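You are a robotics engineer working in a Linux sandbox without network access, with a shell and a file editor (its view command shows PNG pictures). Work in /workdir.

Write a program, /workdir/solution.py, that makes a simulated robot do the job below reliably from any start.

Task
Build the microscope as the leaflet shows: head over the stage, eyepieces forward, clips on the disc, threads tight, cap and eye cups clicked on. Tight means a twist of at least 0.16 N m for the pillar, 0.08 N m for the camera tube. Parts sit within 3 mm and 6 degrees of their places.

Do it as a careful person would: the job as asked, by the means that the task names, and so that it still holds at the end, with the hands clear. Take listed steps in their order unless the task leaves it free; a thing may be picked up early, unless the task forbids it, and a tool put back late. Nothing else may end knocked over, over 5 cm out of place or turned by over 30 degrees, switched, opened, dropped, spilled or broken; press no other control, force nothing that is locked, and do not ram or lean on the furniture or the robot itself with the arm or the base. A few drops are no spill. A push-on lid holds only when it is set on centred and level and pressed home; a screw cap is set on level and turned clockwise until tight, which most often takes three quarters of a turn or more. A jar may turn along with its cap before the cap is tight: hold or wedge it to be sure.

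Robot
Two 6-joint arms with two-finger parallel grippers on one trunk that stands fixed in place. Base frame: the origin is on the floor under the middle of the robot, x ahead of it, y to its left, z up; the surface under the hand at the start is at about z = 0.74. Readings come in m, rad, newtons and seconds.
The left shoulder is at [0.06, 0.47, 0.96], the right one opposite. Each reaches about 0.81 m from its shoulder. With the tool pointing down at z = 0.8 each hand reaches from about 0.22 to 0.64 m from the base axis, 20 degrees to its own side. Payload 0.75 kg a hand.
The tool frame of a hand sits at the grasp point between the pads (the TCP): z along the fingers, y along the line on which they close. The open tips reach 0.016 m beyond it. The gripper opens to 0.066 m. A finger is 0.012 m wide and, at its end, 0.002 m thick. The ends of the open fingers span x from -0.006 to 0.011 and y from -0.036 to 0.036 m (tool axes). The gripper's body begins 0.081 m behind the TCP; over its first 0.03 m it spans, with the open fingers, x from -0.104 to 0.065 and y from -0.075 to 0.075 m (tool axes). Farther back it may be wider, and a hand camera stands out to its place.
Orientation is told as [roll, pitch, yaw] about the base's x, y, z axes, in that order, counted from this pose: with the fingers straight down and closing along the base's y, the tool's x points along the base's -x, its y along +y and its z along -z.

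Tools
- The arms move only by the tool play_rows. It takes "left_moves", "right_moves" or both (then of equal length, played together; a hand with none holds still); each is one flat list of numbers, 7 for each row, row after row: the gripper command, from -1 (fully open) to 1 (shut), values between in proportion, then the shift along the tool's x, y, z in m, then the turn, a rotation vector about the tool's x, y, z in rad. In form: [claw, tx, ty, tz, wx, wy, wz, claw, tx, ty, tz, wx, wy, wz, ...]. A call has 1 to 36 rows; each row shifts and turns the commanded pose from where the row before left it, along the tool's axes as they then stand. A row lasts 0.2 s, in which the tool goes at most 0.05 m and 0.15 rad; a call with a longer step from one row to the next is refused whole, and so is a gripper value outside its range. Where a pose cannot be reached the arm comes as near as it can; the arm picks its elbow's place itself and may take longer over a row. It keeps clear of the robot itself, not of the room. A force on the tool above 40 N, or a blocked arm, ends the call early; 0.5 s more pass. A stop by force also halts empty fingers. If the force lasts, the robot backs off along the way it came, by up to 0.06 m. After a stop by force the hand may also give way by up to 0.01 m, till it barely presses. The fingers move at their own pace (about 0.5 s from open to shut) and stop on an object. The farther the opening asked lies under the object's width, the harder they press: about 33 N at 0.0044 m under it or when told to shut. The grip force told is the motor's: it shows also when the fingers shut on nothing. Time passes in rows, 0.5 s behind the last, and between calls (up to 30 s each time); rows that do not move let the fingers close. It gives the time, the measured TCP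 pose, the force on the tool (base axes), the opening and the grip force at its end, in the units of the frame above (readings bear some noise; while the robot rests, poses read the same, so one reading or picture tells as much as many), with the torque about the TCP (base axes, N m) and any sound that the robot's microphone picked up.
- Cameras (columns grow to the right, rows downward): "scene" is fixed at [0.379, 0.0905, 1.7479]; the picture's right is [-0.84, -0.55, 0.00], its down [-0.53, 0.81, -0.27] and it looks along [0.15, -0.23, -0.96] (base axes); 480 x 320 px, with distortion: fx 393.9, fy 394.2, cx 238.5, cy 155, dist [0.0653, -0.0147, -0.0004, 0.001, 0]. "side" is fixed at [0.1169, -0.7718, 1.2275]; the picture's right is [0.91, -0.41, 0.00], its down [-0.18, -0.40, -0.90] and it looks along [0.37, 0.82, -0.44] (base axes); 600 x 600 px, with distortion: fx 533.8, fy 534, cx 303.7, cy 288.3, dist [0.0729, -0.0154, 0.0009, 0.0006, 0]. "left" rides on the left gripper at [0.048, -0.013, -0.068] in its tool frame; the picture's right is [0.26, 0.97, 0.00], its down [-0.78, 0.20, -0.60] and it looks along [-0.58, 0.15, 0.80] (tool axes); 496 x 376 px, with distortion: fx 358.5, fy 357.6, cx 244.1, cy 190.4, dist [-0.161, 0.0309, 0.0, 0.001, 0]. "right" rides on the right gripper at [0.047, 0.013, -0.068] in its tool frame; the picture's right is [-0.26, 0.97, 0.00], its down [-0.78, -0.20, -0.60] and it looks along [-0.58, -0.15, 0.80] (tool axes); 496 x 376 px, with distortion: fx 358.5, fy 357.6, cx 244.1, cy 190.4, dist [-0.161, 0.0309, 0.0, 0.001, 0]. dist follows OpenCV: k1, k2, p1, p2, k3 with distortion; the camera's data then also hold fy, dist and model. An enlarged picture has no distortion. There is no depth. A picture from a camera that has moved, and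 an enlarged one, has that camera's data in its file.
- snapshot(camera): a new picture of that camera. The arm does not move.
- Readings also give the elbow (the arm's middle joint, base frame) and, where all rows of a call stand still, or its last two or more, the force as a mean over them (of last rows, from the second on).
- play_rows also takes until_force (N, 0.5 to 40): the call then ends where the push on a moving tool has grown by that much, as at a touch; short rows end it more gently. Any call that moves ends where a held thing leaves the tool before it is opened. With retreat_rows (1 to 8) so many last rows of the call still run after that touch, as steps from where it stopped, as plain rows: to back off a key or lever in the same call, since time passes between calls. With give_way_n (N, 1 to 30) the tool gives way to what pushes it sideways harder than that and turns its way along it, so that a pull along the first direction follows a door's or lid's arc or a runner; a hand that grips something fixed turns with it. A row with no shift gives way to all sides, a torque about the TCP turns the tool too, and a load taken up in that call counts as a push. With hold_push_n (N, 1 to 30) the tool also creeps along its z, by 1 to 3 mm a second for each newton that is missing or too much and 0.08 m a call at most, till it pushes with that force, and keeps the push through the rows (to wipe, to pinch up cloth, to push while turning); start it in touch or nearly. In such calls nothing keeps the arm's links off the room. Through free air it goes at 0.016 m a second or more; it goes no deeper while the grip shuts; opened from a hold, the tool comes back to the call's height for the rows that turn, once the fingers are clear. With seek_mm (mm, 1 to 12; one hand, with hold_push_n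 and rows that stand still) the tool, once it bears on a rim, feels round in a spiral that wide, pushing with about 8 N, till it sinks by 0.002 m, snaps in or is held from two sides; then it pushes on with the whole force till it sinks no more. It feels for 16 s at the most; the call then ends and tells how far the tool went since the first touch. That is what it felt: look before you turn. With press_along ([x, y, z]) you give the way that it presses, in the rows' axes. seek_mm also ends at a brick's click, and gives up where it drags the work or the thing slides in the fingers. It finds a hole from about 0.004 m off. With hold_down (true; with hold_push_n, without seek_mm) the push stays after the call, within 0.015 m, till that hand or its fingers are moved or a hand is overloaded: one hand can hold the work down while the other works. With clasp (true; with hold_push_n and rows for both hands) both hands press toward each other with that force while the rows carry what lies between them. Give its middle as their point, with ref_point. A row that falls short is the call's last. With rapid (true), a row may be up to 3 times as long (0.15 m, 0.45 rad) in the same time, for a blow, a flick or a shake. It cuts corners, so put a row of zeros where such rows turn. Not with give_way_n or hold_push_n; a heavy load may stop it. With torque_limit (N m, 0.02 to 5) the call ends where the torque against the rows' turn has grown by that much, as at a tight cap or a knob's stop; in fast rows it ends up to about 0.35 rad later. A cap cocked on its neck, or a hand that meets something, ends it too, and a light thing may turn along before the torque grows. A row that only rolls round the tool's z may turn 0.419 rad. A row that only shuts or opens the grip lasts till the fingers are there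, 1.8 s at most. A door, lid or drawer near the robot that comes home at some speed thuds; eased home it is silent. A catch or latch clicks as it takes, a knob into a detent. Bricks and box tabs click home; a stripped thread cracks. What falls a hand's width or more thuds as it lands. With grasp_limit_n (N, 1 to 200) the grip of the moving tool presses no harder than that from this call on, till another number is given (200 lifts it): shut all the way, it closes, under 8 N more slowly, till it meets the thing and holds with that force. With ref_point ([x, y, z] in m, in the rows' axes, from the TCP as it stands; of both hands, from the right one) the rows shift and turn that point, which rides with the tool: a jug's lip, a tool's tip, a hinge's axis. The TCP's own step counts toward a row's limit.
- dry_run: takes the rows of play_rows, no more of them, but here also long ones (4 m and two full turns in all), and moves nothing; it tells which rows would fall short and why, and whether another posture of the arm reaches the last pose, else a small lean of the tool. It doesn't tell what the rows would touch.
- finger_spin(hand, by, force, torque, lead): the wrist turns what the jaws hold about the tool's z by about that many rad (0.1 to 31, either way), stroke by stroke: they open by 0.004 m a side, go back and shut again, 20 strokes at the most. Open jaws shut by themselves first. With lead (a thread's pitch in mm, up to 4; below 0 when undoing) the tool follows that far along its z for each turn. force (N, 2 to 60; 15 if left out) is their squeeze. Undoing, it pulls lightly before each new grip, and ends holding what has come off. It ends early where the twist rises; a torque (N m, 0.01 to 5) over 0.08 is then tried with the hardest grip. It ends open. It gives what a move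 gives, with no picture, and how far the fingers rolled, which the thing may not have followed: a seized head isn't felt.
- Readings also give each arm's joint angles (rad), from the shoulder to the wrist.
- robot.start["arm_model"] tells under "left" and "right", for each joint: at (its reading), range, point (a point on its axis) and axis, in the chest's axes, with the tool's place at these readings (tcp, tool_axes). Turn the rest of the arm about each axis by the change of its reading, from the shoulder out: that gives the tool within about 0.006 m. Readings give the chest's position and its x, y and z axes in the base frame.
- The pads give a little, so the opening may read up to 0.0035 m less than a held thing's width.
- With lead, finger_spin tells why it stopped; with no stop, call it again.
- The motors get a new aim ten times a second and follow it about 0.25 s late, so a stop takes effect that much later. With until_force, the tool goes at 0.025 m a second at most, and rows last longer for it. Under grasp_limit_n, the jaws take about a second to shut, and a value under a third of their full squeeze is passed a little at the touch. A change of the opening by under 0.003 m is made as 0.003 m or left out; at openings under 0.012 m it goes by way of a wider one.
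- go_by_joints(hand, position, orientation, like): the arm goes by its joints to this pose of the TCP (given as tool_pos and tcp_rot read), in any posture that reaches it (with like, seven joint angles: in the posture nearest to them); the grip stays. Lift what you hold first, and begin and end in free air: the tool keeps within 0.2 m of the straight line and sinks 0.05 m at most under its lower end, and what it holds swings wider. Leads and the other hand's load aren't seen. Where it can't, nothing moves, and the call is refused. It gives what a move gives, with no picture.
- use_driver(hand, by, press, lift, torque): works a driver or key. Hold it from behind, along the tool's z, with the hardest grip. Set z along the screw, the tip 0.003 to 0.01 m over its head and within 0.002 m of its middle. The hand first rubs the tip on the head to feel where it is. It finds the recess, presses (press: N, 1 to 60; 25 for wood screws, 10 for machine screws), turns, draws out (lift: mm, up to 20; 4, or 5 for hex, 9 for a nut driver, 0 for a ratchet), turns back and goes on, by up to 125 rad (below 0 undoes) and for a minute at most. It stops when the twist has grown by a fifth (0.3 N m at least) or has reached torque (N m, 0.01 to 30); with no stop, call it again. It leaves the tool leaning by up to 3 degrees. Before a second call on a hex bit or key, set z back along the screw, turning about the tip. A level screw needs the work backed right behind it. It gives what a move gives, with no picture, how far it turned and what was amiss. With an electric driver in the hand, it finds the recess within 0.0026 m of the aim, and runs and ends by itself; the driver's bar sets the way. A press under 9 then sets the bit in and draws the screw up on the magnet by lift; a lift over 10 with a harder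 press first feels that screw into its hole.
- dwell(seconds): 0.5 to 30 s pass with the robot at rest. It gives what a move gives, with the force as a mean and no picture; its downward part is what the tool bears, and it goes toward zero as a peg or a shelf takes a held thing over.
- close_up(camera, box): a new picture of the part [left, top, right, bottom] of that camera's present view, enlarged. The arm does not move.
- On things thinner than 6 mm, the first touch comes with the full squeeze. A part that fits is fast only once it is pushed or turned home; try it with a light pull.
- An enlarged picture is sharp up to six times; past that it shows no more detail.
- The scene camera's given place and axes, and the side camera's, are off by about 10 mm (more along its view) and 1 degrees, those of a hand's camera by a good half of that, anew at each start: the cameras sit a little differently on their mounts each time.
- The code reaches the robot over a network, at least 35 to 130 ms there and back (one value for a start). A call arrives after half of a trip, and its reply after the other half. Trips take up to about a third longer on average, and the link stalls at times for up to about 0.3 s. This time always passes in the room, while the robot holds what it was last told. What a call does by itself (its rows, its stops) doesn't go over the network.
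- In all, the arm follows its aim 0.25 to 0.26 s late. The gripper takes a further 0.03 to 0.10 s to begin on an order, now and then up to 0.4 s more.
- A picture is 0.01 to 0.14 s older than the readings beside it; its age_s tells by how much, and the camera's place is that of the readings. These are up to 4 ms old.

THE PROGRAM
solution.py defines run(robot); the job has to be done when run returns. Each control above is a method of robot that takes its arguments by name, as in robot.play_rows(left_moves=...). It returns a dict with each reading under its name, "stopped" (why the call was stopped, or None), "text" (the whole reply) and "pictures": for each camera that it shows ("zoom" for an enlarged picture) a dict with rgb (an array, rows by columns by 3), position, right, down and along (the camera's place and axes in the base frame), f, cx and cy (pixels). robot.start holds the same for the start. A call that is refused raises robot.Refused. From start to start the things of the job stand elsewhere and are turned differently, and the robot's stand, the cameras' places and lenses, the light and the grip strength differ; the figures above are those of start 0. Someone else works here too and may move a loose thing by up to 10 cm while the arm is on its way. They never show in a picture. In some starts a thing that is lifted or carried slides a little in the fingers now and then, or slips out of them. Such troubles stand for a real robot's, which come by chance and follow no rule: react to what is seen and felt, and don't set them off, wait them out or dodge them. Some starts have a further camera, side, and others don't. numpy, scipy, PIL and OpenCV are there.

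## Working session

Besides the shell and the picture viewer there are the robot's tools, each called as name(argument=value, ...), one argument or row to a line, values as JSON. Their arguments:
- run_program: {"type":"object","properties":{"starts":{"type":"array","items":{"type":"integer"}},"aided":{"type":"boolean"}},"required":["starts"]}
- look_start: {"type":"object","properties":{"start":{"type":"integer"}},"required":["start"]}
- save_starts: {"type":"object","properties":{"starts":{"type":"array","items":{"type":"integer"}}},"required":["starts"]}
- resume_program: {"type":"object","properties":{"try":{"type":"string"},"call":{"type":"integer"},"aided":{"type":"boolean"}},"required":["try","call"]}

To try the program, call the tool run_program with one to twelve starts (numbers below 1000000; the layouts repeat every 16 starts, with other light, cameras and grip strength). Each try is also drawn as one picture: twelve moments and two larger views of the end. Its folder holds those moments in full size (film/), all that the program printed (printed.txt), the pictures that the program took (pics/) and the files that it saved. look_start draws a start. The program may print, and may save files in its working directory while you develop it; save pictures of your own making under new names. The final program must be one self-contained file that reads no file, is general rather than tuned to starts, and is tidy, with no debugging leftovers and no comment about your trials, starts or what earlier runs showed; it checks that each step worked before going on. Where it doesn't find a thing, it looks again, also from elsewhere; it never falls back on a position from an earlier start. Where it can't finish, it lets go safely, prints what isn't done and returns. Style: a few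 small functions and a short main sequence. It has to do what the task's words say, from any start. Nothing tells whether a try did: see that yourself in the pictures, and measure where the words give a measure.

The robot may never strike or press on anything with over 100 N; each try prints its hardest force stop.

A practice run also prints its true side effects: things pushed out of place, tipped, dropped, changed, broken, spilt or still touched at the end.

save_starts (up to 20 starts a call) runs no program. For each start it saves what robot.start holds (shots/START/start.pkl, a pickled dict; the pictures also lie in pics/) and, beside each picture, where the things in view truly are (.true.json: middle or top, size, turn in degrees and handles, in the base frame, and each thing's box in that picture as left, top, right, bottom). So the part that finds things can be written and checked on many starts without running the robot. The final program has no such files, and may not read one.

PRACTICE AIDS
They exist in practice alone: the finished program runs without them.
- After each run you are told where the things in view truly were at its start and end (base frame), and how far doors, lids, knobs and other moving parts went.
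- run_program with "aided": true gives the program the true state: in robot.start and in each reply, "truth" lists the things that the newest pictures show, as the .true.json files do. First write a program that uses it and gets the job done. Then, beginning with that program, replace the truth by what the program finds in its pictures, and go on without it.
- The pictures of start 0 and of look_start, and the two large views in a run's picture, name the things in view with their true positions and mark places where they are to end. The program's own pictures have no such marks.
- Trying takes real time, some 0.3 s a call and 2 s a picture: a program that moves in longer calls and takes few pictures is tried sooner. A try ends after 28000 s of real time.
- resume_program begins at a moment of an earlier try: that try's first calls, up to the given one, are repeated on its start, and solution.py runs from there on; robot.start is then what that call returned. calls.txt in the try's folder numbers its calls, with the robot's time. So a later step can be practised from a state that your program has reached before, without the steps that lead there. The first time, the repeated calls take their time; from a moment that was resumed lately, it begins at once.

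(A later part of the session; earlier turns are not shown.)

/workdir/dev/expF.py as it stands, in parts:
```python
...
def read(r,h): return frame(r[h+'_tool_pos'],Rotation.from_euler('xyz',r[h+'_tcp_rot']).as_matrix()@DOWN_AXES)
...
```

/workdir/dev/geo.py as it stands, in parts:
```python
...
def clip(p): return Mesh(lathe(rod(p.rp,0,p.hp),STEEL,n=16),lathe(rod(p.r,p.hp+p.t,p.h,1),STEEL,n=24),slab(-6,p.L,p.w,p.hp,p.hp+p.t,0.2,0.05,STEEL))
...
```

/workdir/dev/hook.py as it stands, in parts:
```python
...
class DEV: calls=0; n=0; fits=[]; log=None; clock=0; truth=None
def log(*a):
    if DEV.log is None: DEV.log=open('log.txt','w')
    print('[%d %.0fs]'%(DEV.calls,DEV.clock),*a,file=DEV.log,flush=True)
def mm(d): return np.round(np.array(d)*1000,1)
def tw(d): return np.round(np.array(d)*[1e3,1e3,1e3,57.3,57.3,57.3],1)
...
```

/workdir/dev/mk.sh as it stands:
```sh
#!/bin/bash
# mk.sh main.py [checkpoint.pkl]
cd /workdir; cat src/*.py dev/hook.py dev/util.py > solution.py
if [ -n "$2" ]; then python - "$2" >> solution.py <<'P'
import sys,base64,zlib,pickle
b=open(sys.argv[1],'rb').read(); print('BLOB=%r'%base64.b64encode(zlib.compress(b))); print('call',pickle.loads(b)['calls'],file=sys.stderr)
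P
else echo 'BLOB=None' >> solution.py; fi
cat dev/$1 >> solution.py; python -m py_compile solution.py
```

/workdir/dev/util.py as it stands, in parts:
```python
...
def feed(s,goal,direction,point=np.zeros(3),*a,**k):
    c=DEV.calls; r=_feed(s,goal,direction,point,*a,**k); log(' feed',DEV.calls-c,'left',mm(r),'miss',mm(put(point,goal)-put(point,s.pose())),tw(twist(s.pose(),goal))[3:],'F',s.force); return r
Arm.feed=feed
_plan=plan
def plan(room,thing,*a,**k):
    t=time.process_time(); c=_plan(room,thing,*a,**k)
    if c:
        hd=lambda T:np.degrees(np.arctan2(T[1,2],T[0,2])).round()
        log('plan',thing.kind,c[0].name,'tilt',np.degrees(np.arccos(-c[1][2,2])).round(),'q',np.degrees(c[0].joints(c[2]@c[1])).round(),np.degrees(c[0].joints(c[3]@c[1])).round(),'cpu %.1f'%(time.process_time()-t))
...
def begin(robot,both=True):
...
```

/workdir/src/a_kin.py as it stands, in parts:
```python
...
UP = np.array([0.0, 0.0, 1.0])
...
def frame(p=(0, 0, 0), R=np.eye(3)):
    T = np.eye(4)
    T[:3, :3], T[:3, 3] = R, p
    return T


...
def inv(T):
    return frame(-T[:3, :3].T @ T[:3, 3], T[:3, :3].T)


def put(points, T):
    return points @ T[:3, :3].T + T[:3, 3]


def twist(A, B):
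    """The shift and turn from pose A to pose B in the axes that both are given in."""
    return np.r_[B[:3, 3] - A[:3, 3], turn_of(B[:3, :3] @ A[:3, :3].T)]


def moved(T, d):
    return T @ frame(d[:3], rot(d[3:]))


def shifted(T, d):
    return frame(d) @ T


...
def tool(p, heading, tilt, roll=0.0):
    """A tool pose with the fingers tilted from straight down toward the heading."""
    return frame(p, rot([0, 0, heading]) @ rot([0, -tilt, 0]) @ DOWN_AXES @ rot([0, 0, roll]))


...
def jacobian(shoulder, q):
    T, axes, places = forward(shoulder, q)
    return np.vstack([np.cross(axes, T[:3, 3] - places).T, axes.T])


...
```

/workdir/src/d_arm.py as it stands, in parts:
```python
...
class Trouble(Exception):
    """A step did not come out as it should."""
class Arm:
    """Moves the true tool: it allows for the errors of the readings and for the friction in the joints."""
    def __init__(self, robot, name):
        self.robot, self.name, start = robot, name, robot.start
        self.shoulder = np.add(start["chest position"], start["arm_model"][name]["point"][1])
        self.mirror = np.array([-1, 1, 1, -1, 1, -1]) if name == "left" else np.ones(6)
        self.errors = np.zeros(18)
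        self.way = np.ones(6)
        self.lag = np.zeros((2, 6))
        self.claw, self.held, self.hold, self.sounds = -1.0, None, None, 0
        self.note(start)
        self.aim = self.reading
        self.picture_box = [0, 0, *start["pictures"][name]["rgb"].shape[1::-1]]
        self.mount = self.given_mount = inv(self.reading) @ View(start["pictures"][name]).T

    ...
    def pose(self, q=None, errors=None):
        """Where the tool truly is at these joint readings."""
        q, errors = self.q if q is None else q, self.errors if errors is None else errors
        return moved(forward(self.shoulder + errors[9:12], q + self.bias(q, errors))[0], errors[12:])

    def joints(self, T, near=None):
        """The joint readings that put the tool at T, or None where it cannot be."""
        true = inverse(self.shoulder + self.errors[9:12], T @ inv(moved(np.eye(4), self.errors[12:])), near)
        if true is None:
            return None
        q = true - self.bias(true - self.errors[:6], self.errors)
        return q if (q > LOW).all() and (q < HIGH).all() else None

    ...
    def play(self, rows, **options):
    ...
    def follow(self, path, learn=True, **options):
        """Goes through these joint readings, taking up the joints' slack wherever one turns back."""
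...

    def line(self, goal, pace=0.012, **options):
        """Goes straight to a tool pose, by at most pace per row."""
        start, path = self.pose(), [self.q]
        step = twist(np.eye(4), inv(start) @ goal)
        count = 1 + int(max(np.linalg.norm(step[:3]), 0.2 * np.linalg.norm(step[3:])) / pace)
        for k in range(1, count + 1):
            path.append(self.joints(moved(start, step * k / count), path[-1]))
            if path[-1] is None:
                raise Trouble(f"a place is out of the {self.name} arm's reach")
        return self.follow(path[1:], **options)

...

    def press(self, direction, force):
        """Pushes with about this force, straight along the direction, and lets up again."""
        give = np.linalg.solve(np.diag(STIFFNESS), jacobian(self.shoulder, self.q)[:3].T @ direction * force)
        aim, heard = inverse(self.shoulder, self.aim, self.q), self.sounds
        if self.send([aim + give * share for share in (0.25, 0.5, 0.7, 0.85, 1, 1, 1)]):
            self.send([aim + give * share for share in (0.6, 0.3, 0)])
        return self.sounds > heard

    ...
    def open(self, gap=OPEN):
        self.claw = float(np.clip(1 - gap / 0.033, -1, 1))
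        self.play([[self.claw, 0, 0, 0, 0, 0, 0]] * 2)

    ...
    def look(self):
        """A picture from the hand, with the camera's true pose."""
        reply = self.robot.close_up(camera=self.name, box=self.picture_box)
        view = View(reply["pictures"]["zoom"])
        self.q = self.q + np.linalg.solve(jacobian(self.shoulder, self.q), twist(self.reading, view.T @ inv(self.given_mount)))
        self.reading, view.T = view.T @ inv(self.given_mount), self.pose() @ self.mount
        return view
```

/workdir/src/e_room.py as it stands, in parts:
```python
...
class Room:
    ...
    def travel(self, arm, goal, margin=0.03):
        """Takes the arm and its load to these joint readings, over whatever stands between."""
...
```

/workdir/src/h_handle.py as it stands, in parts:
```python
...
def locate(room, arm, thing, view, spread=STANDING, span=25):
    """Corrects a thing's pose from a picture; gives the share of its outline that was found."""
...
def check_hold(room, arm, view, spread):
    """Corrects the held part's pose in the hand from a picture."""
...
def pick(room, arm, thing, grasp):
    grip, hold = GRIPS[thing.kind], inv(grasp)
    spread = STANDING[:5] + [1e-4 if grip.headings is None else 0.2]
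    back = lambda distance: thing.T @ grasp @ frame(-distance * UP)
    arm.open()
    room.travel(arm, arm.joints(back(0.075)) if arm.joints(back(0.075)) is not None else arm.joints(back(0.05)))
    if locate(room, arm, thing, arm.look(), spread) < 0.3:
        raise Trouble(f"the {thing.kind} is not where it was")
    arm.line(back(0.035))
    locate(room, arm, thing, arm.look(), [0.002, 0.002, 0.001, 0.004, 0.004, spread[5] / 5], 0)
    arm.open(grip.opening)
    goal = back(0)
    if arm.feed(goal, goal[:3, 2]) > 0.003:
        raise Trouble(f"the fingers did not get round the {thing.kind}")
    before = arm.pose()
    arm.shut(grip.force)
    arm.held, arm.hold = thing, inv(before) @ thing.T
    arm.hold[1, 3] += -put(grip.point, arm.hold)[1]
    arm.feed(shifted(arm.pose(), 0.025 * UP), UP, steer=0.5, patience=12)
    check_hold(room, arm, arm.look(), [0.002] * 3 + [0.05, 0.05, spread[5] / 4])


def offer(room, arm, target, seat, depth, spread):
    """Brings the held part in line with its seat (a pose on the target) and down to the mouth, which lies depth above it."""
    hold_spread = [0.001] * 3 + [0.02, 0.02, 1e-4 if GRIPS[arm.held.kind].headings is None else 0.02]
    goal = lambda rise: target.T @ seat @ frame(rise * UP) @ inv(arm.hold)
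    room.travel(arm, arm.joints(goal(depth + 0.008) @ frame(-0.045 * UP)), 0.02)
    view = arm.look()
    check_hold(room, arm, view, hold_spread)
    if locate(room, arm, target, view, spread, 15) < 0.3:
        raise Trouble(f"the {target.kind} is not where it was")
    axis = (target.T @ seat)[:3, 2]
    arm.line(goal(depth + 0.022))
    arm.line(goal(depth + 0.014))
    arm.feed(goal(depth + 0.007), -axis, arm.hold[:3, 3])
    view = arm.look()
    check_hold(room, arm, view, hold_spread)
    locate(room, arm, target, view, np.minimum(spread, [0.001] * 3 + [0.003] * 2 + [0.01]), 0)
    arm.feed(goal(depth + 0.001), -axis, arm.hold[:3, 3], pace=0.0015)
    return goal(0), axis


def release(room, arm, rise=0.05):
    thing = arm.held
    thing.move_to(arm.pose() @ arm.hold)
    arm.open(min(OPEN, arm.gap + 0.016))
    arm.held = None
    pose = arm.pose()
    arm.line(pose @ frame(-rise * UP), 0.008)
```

View /workdir/pics/a.png

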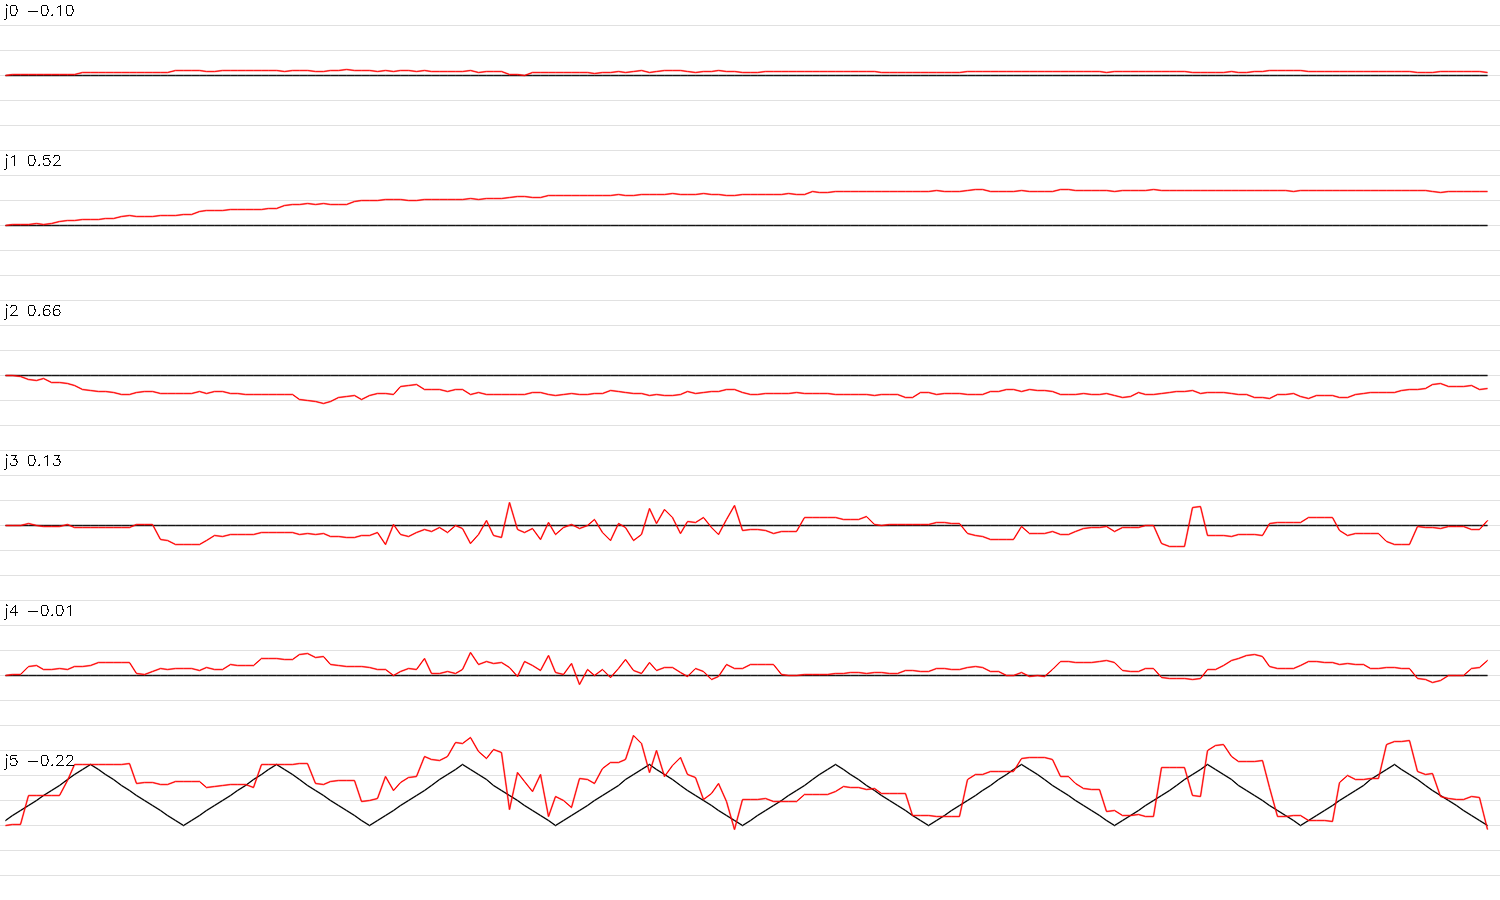

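```bash
cd /workdir
python - <<'E'
s=open('/workdir/src/d_arm.py').read()
a=s.index('    def line('); b=s.index('    def press(')
s=s[:a]+'''    def line(self, *goals, pace=0.012, **options):
        """Goes straight from tool pose to tool pose, by at most pace per row."""
        start, path = self.pose(), [self.q]
        for goal in goals:
            step = twist(np.eye(4), inv(start) @ goal)
            count = 1 + int(max(np.linalg.norm(step[:3]), 0.2 * np.linalg.norm(step[3:])) / pace)
            for k in range(1, count + 1):
                path.append(self.joints(moved(start, step * k / count), path[-1]))
                if path[-1] is None:
                    raise Trouble(f"a place is out of the {self.name} arm's reach")
            start = goal
        return self.follow(path[1:], **options)

    def slant(self, direction, q):
        """A line near the direction on which none of the first three joints rests or turns back, and their ways."""
        carry = np.linalg.inv(jacobian(self.shoulder, q))[:3, :3]
        rates = carry @ direction
        way = np.where(rates > [0, 0, 0.2], 1, -1)
        line = np.linalg.solve(carry, way * np.maximum(way * rates, [0.4, 0.3, 1.0]))
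        return line / (line @ direction), way, carry

    def run_up(self, goal, direction, distance=0.014):
        """Takes the tool to where a feed to the goal starts."""
        self.course = self.slant(direction, self.joints(goal, self.q))
        return self.line(*[shifted(goal, -d * self.course[0]) for d in (distance + 0.008, distance)])

    def shift(self, step):
        return self.play([[self.claw, *(step @ self.aim[:3, :3]), 0, 0, 0]])

    def feed(self, goal, direction, point=np.zeros(3), short=0.0):
        """Steers a point of the tool down the slanted line to its goal, or short of it; gives what it misses by."""
        line, way, carry = self.course
        stuck, miss = 0, put(point, goal) - put(point, self.pose())
        while miss @ direction > short + 0.0004 and stuck < 4:
            left = miss @ direction
            step = np.clip(left / 4, 0.001, 0.004)
            turns = carry @ (step * line + 0.7 * np.clip(miss - left * line, -0.003, 0.003))
            if not self.shift(np.linalg.solve(carry, way * np.maximum(way * turns, 0))):
                break
            miss = put(point, goal) - put(point, self.pose())
            stuck = stuck + 1 if left - miss @ direction < 0.25 * step else 0
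        return miss

    def sink(self, direction, depth, pace=0.002, give=0.005):
        """Goes on straight ahead till it is that deep or held up; gives how far it got."""
        start, got, lost = self.pose()[:3, 3], 0.0, 0.0
        while got < depth and lost < give:
            if not self.shift(pace * direction):
                break
            gain = (self.pose()[:3, 3] - start) @ direction - got
            got, lost = got + gain, lost + pace - gain if gain < 0.5 * pace else 0.0
        return got

'''+s[b:]
s=s.replace("self.claw, self.held, self.hold, self.sounds = -1.0, None, None, 0","self.claw, self.held, self.hold, self.course, self.sounds = -1.0, None, None, None, 0")
open('/workdir/src/d_arm.py','w').write(s)
s=open('/workdir/src/h_handle.py').read()
a=s.index('    arm.line(back(0.035))'); b=s.index('    before = arm.pose()')
s=s[:a]+'''    ahead = back(0)[:3, 2]
    arm.run_up(back(0), ahead, 0.028)
    locate(room, arm, thing, arm.look(), [0.002, 0.002, 0.001, 0.004, 0.004, spread[5] / 5], 0)
    arm.open(grip.opening)
    if arm.feed(back(0), ahead) @ ahead > 0.003:
        raise Trouble(f"the fingers did not get round the {thing.kind}")
'''+s[b:]
s=s.replace("    arm.feed(shifted(arm.pose(), 0.025 * UP), UP, steer=0.5, patience=12)\n","    arm.line(shifted(arm.pose(), 0.03 * UP), pace=0.005)\n")
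a=s.index('    arm.line(goal(depth + 0.022))'); b=s.index('    return goal(0), axis')
s=s[:a]+'''    arm.run_up(goal(depth + 0.001), -axis, 0.016)
    arm.feed(goal(depth + 0.001), -axis, arm.hold[:3, 3], 0.009)
    view = arm.look()
    check_hold(room, arm, view, hold_spread)
    locate(room, arm, target, view, np.minimum(spread, [0.001] * 3 + [0.003] * 2 + [0.01]), 0)
    arm.feed(goal(depth + 0.001), -axis, arm.hold[:3, 3])
'''+s[b:]
s=s.replace("arm.line(pose @ frame(-rise * UP), 0.008)","arm.line(pose @ frame(-rise * UP), pace=0.008)")
open('/workdir/src/h_handle.py','w').write(s)
s=open('/workdir/dev/util.py').read()
s=s.replace("""log(' feed',DEV.calls-c,'left',mm(r),'miss',mm(put(point,goal)-put(point,s.pose())),""","""log(' feed',DEV.calls-c,'miss',mm(r),""")
s=s.replace("Arm.feed=feed\n","""Arm.feed=feed
_sink=Arm.sink
def sink(s,direction,depth,*a,**k):
    c=DEV.calls; T=s.pose(); r=_sink(s,direction,depth,*a,**k); log(' sink',DEV.calls-c,'of',mm(depth),'got',mm(r),tw(twist(T,s.pose())),'F',s.force); return r
Arm.sink=sink
""")
open('/workdir/dev/util.py','w').write(s)
E
cat > dev/m2.py <<'E'
def main(robot):
    room=begin(robot); a=room.arms[0]; rng=np.random.default_rng(0)
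    room.travel(a,a.joints(tool([.48,-.05,.86],.6,.5)))
    for p,hd,t,d in([[.48,-.05,.82],.6,.5,-UP],[[.48,0,.82],.9,.5,-UP],[[.58,-.06,.96],.6,.8,-UP],[[.49,-.06,.98],.6,.6,-UP],[[.44,-.06,.97],.2,.6,np.array([.5,0,-.866])],[[.3,-.15,.82],.9,0.1,-UP],[[.6,-.2,.85],.3,.7,np.array([.6,.2,-.77])]):
        T=tool(p,hd,t); room.travel(a,a.joints(shifted(T,.04*UP)))
        for k in range(3):
            a.run_up(T,d,.016); log('start',mm(T[:3,3]-a.pose()[:3,3]-.016*a.course[0]),a.course[0],a.course[1]); a.feed(T,d,short=.009); a.feed(shifted(T,rng.normal(0,.0005,3)),d); a.sink(d,.005)
E
dev/mk.sh m2.py runs/013_start4/cp_cal.pkl
```

```text
call 41
```

resume_program(
  try="013_start4",
  call=41,
  aided=true,
)

```text
start 4: the program ran to its end; ended at 333 s after 262 calls; force stops 0; side effects: none; picture: runs/016_start4/film.png
truly, at the start (base frame, m): microscope base middle [0.507, -0.052, 0.759], turned -94.0 degrees; stage disc middle [0.266, 0.066, 0.744], turned -88.0 degrees; stage clip middle [0.339, 0.054, 0.759], turned 174.0 degrees; stage clip middle [0.335, 0.008, 0.759], turned 174.0 degrees; stop collar middle [0.266, -0.06, 0.747], turned -91.0 degrees; focus arm middle [0.532, -0.208, 0.766], turned -76.0 degrees; microscope head middle [0.523, 0.112, 0.8], turned -93.0 degrees; eyepiece middle [0.345, -0.051, 0.765], turned -96.0 degrees; eyepiece middle [0.339, -0.111, 0.765], turned -96.0 degrees; microscope camera middle [0.656, -0.223, 0.767], turned -93.0 degrees; pillar middle [0.661, 0.095, 0.837], turned -53.0 degrees; pillar cap middle [0.359, -0.184, 0.748], turned -83.0 degrees; eye cup middle [0.239, -0.165, 0.748], turned -67.0 degrees; eye cup middle [0.253, -0.246, 0.748], turned -98.0 degrees; camera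 tube middle [0.367, -0.259, 0.762], turned -97.0 degrees; eyepiece rest middle [0.347, -0.031, 0.748], turned -96.0 degrees
truly, at the end (base frame, m): microscope base middle [0.507, -0.052, 0.759], turned -94.0 degrees; stage disc middle [0.266, 0.066, 0.744], turned -88.0 degrees; stage clip middle [0.339, 0.054, 0.759], turned 174.0 degrees; stage clip middle [0.335, 0.008, 0.759], turned 174.0 degrees; stop collar middle [0.266, -0.06, 0.747], turned -91.0 degrees; focus arm middle [0.532, -0.208, 0.766], turned -76.0 degrees; microscope head middle [0.523, 0.112, 0.8], turned -93.0 degrees; eyepiece middle [0.345, -0.051, 0.765], turned -96.0 degrees; eyepiece middle [0.339, -0.111, 0.765], turned -96.0 degrees; microscope camera middle [0.656, -0.223, 0.767], turned -93.0 degrees; pillar middle [0.661, 0.095, 0.837], turned -53.0 degrees; pillar cap middle [0.359, -0.184, 0.748], turned -83.0 degrees; eye cup middle [0.239, -0.165, 0.748], turned -67.0 degrees; eye cup middle [0.253, -0.246, 0.748], turned -98.0 degrees; camera tube middle [0.367, -0.259, 0.762], turned -97.0 degrees; camera rest middle [0.656, -0.223, 0.75], turned -93.0 degrees
```

```bash
cd /workdir; ls runs | tail -2; cut -c1-110 runs/016*/log.txt | cut -d']' -f2- | sed 's/ F .*//' | paste - - - - | sed 's/  */ /g' | cut -c1-260
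```

```text
015_start4
016_start4
 start [ 1.4 -0.5 -1.1] [-0.18 0.05 -1. ] [1 1 1]	 feed 2 miss [-1.5 0.7 -9.2] [ 0. -0. -0.1]	 feed 5 miss [ 0.2 0.7 -0.1] [0.2 0.1 0.1]	 sink 3 of 5.0 got 6.5 [-0.7 -0. -6.5 -0.2 0.1 -0. ]
 start [0.5 0.2 0.7] [-0.18 0.05 -1. ] [1 1 1]	 feed 3 miss [-1.6 0.8 -6.9] [0.3 0.1 0. ]	 feed 5 miss [0.6 0.4 1. ] [0.4 0. 0.2]	 sink 3 of 5.0 got 5.7 [ 0.5 0. -5.7 0. -0.2 -0.1]
 start [ 1. -0.1 0.9] [-0.18 0.05 -1. ] [1 1 1]	 feed 2 miss [-2.7 0.5 -8.1] [ 0. -0. -0.]	 feed 6 miss [ 0.8 -0.1 0.3] [ 0.2 -0. 0. ]	 sink 3 of 5.0 got 5.9 [ 0.1 -0. -5.9 -0. -0.1 0. ]
 start [ 1. -0.5 -0.1] [ 0.11 -0.16 -1. ] [-1 1 1]	 feed 2 miss [ 0.8 -1.1 -9.1] [-0. 0.2 0.1]	 feed 5 miss [ 0.2 0.3 -0.3] [0.1 0. 0.2]	 sink 3 of 5.0 got 6.2 [ 0.3 0.3 -6.2 -0. -0. -0. ]
 start [ 1.6 -1.8 -1.8] [ 0.11 -0.16 -1. ] [-1 1 1]	 feed 3 miss [ 0.9 -1.1 -7.4] [-0.1 0.1 0.1]	 feed 5 miss [-0.5 0.8 0.5] [-0. 0.1 0.2]	 sink 3 of 5.0 got 6.4 [ 0.3 -0.1 -6.4 -0. 0. -0. ]
 start [1.2 1.9 1.5] [ 0.11 -0.16 -1. ] [-1 1 1]	 feed 1 miss [ 2.4 -0.9 -8.5] [ 0.3 -0.1 -0. ]	 feed 6 miss [-0.7 -0.4 -0.1] [ 0.2 -0.1 0.2]	 sink 4 of 5.0 got 6.8 [ 0.3 0. -6.8 0.1 -0.1 0.1]
 start [-0.4 0.7 -0.6] [-0.14 0.15 -1. ] [1 1 1]	 feed 2 miss [-1.4 1.3 -9.3] [ 0. 0. -0.1]	 feed 6 miss [-0.2 -0.2 0.6] [ 0.2 -0.1 0.1]	 sink 3 of 5.0 got 6.6 [-0.1 -0.3 -6.6 -0.1 0. 0. ]
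 start [0.1 1. 2.6] [-0.14 0.15 -1. ] [1 1 1]	 feed 3 miss [-1. 0.5 -7.7] [-0.1 -0.1 -0.2]	 feed 5 miss [-0.4 0.1 0.3] [-0. -0.3 -0.1]	 sink 4 of 5.0 got 6.4 [ 0.8 0.3 -6.4 0.1 -0.2 -0.1]
 start [0.2 0.3 0.1] [-0.14 0.15 -1. ] [1 1 1]	 feed 2 miss [-1.2 1.1 -8.7] [-0.1 -0.1 0.1]	 feed 7 miss [-0.2 0.6 1.3] [-0. -0. 0.2]	 sink 4 of 5.0 got 6.4 [-0.1 0.8 -6.4 0.1 -0.2 0. ]
 start [-0.6 -1.3 -3. ] [-0.15 0.13 -1. ] [1 1 1]	 feed 2 miss [-1.4 1. -9. ] [-0.1 0.2 -0.1]	 feed 8 miss [-0.2 -0.4 -0.3] [-0.3 0.4 0.2]	 sink 2 of 5.0 got 5.4 [-0.1 -0.3 -5.4 -0.2 0.1 -0. ]
 start [ 0.9 -1.8 -0.3] [ 0.15 -0.13 -1. ] [-1 1 1]	 feed 3 miss [ 1.5 -0.7 -6.8] [-0.1 0.1 0.2]	 feed 5 miss [-0.2 0.2 0.6] [0. 0.1 0.3]	 sink 4 of 5.0 got 7.7 [ 0.2 -0.5 -7.7 -0.1 0. -0.2]
 start [ 0. -0.9 -0.9] [ 0.15 -0.13 -1. ] [-1 1 1]	 feed 3 miss [ 1.2 -0.8 -7.9] [-0.1 0.1 0.2]	 feed 5 miss [0.6 0.4 0.6] [ 0.1 -0.2 0.4]	 sink 4 of 5.0 got 5.1 [ 1.9 0.6 -5.1 0.2 -0.3 -0.1]
 start [ 1.2 -1.6 -1.8] [ 0.41 -0.04 -0.92] [-1 1 1]	 feed 3 miss [ 2.4 0.7 -7.9] [-0.4 0.2 0.2]	 feed 4 miss [0.5 0.3 1.2] [-0.1 0.1 0.3]	 sink 3 of 5.0 got 5.0 [ 3.3 0.6 -3.9 0.3 -0.2 -0. ]
 start [ 0.5 -1.4 -0.6] [ 0.41 -0.04 -0.92] [-1 1 1]	 feed 3 miss [ 3.1 -0.6 -7.1] [-0.2 0. 0. ]	 feed 5 miss [-0.3 0.8 0.1] [-0. -0. 0.2]	 sink 3 of 5.0 got 5.7 [ 2.7 1. -5. 0.2 -0.1 0.1]
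 start [ 1.1 -0.3 1.2] [ 0.41 -0.04 -0.92] [-1 1 1]	 feed 2 miss [ 2.6 -0.4 -8.4] [-0.1 0. 0.3]	 feed 6 miss [0.1 0.7 1.3] [ 0.2 -0.1 0.4]	 sink 3 of 5.0 got 5.8 [ 3.4 0.4 -4.8 0.1 -0.1 -0. ]
 start [ 0.1 -2.1 -1.2] [-0.15 0.02 -1. ] [1 1 1]	 feed 2 miss [-1.1 -0. -9.1] [ 0.1 0.1 -0. ]	 feed 5 miss [0.5 0.8 0.5] [ 0.3 0.1 -0. ]	 sink 3 of 5.0 got 5.7 [ 0.8 0.9 -5.7 0.1 -0.1 -0. ]
 start [-0.6 -1.6 -0.8] [-0.15 0.02 -1. ] [1 1 1]	 feed 3 miss [-1.5 0.2 -7.1] [-0. -0. -0.1]	 feed 4 miss [0.2 1.1 0.9] [ 0.1 -0. -0.1]	 sink 3 of 5.0 got 5.8 [-0. 0.6 -5.8 0. -0.1 -0. ]
 start [-0.1 -0.5 -0.9] [-0.15 0.02 -1. ] [1 1 1]	 feed 2 miss [-2.1 -0.1 -9. ] [-0. -0.1 -0.3]	 feed 6 miss [ 0.3 -0.1 -0.1] [ 0. 0. -0.2]	 sink 3 of 5.0 got 5.8 [-0.5 -0.3 -5.8 -0.1 -0. -0.2]
 start [ 1.5 -0. 1. ] [ 0.62 0.16 -0.77] [-1 1 -1]	 feed 2 miss [ 4.7 1.6 -7.1] [ 0.1 -0.2 -0.1]	 feed 6 miss [0.3 0.1 0.3] [ 0.2 -0.2 -0. ]	 sink 3 of 5.0 got 6.3 [ 2.9 0.5 -5.8 -0.1 0.1 -0. ]
 start [-0.6 -0.1 2.2] [ 0.62 0.16 -0.77] [-1 1 -1]	 feed 2 miss [ 4.6 1.1 -6.5] [0.3 0.1 0.1]	 feed 6 miss [ 0.1 -0.3 -0.5] [0.2 0.1 0.2]	 sink 3 of 5.0 got 5.2 [ 2.8 0.6 -4.4 -0. -0.1 -0.1]
 start [ 0.2 -0.1 -0.2] [ 0.62 0.16 -0.77] [-1 1 -1]	 feed 2 miss [ 5.6 1.5 -6.2] [ 0.3 -0.1 0.2]	 feed 6 miss [ 0.2 -0.3 -0.2] [0.1 0. 0.1]	 sink 3 of 5.0 got 6.3 [ 4.1 1.6 -4.7 0. -0. -0.1]
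```

```bash
cd /workdir; ls; ls src dev runs; wc -l src/*.py dev/*.py
```

```text
__pycache__
dev
pics
runs
shots
solution.py
src
start0
t1.py
dev:
ba.py
ba1.py
ba2.py
draw.py
err.pkl
err1.py
err2.py
expB.py
expC.py
expD.py
expE.py
expF.py
fing.py
fric.py
geo.py
hook.py
kin.py
m1.py
m2.py
m3.py
mk.sh
mont.py
params.json
plot.py
sets.pkl
sets2.pkl
t.py
truth.py
util.py
vis.py

runs:
002_start4
003_start4
004_start20
005_start4
006_start13
006_start4
007_start10
007_start13
007_start4
008_start3
009_start4
010_start4
011_start4
012_start4
013_start4
014_start4
015_start4
016_start4

src:
a_kin.py
b_shapes.py
c_vision.py
d_arm.py
e_room.py
f_calib.py
h_handle.py
  101 src/a_kin.py
  121 src/b_shapes.py
  137 src/c_vision.py
  194 src/d_arm.py
  140 src/e_room.py
   79 src/f_calib.py
  146 src/h_handle.py
   19 dev/ba.py
   23 dev/ba1.py
   69 dev/ba2.py
   14 dev/draw.py
   20 dev/err1.py
   24 dev/err2.py
   29 dev/expB.py
   24 dev/expC.py
   31 dev/expD.py
   33 dev/expE.py
   14 dev/expF.py
   42 dev/fing.py
   12 dev/fric.py
   59 dev/geo.py
   85 dev/hook.py
   39 dev/kin.py
   21 dev/m1.py
    7 dev/m2.py
   21 dev/m3.py
   20 dev/mont.py
    8 dev/plot.py
   19 dev/t.py
    7 dev/truth.py
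   43 dev/util.py
  130 dev/vis.py
 1731 total
```

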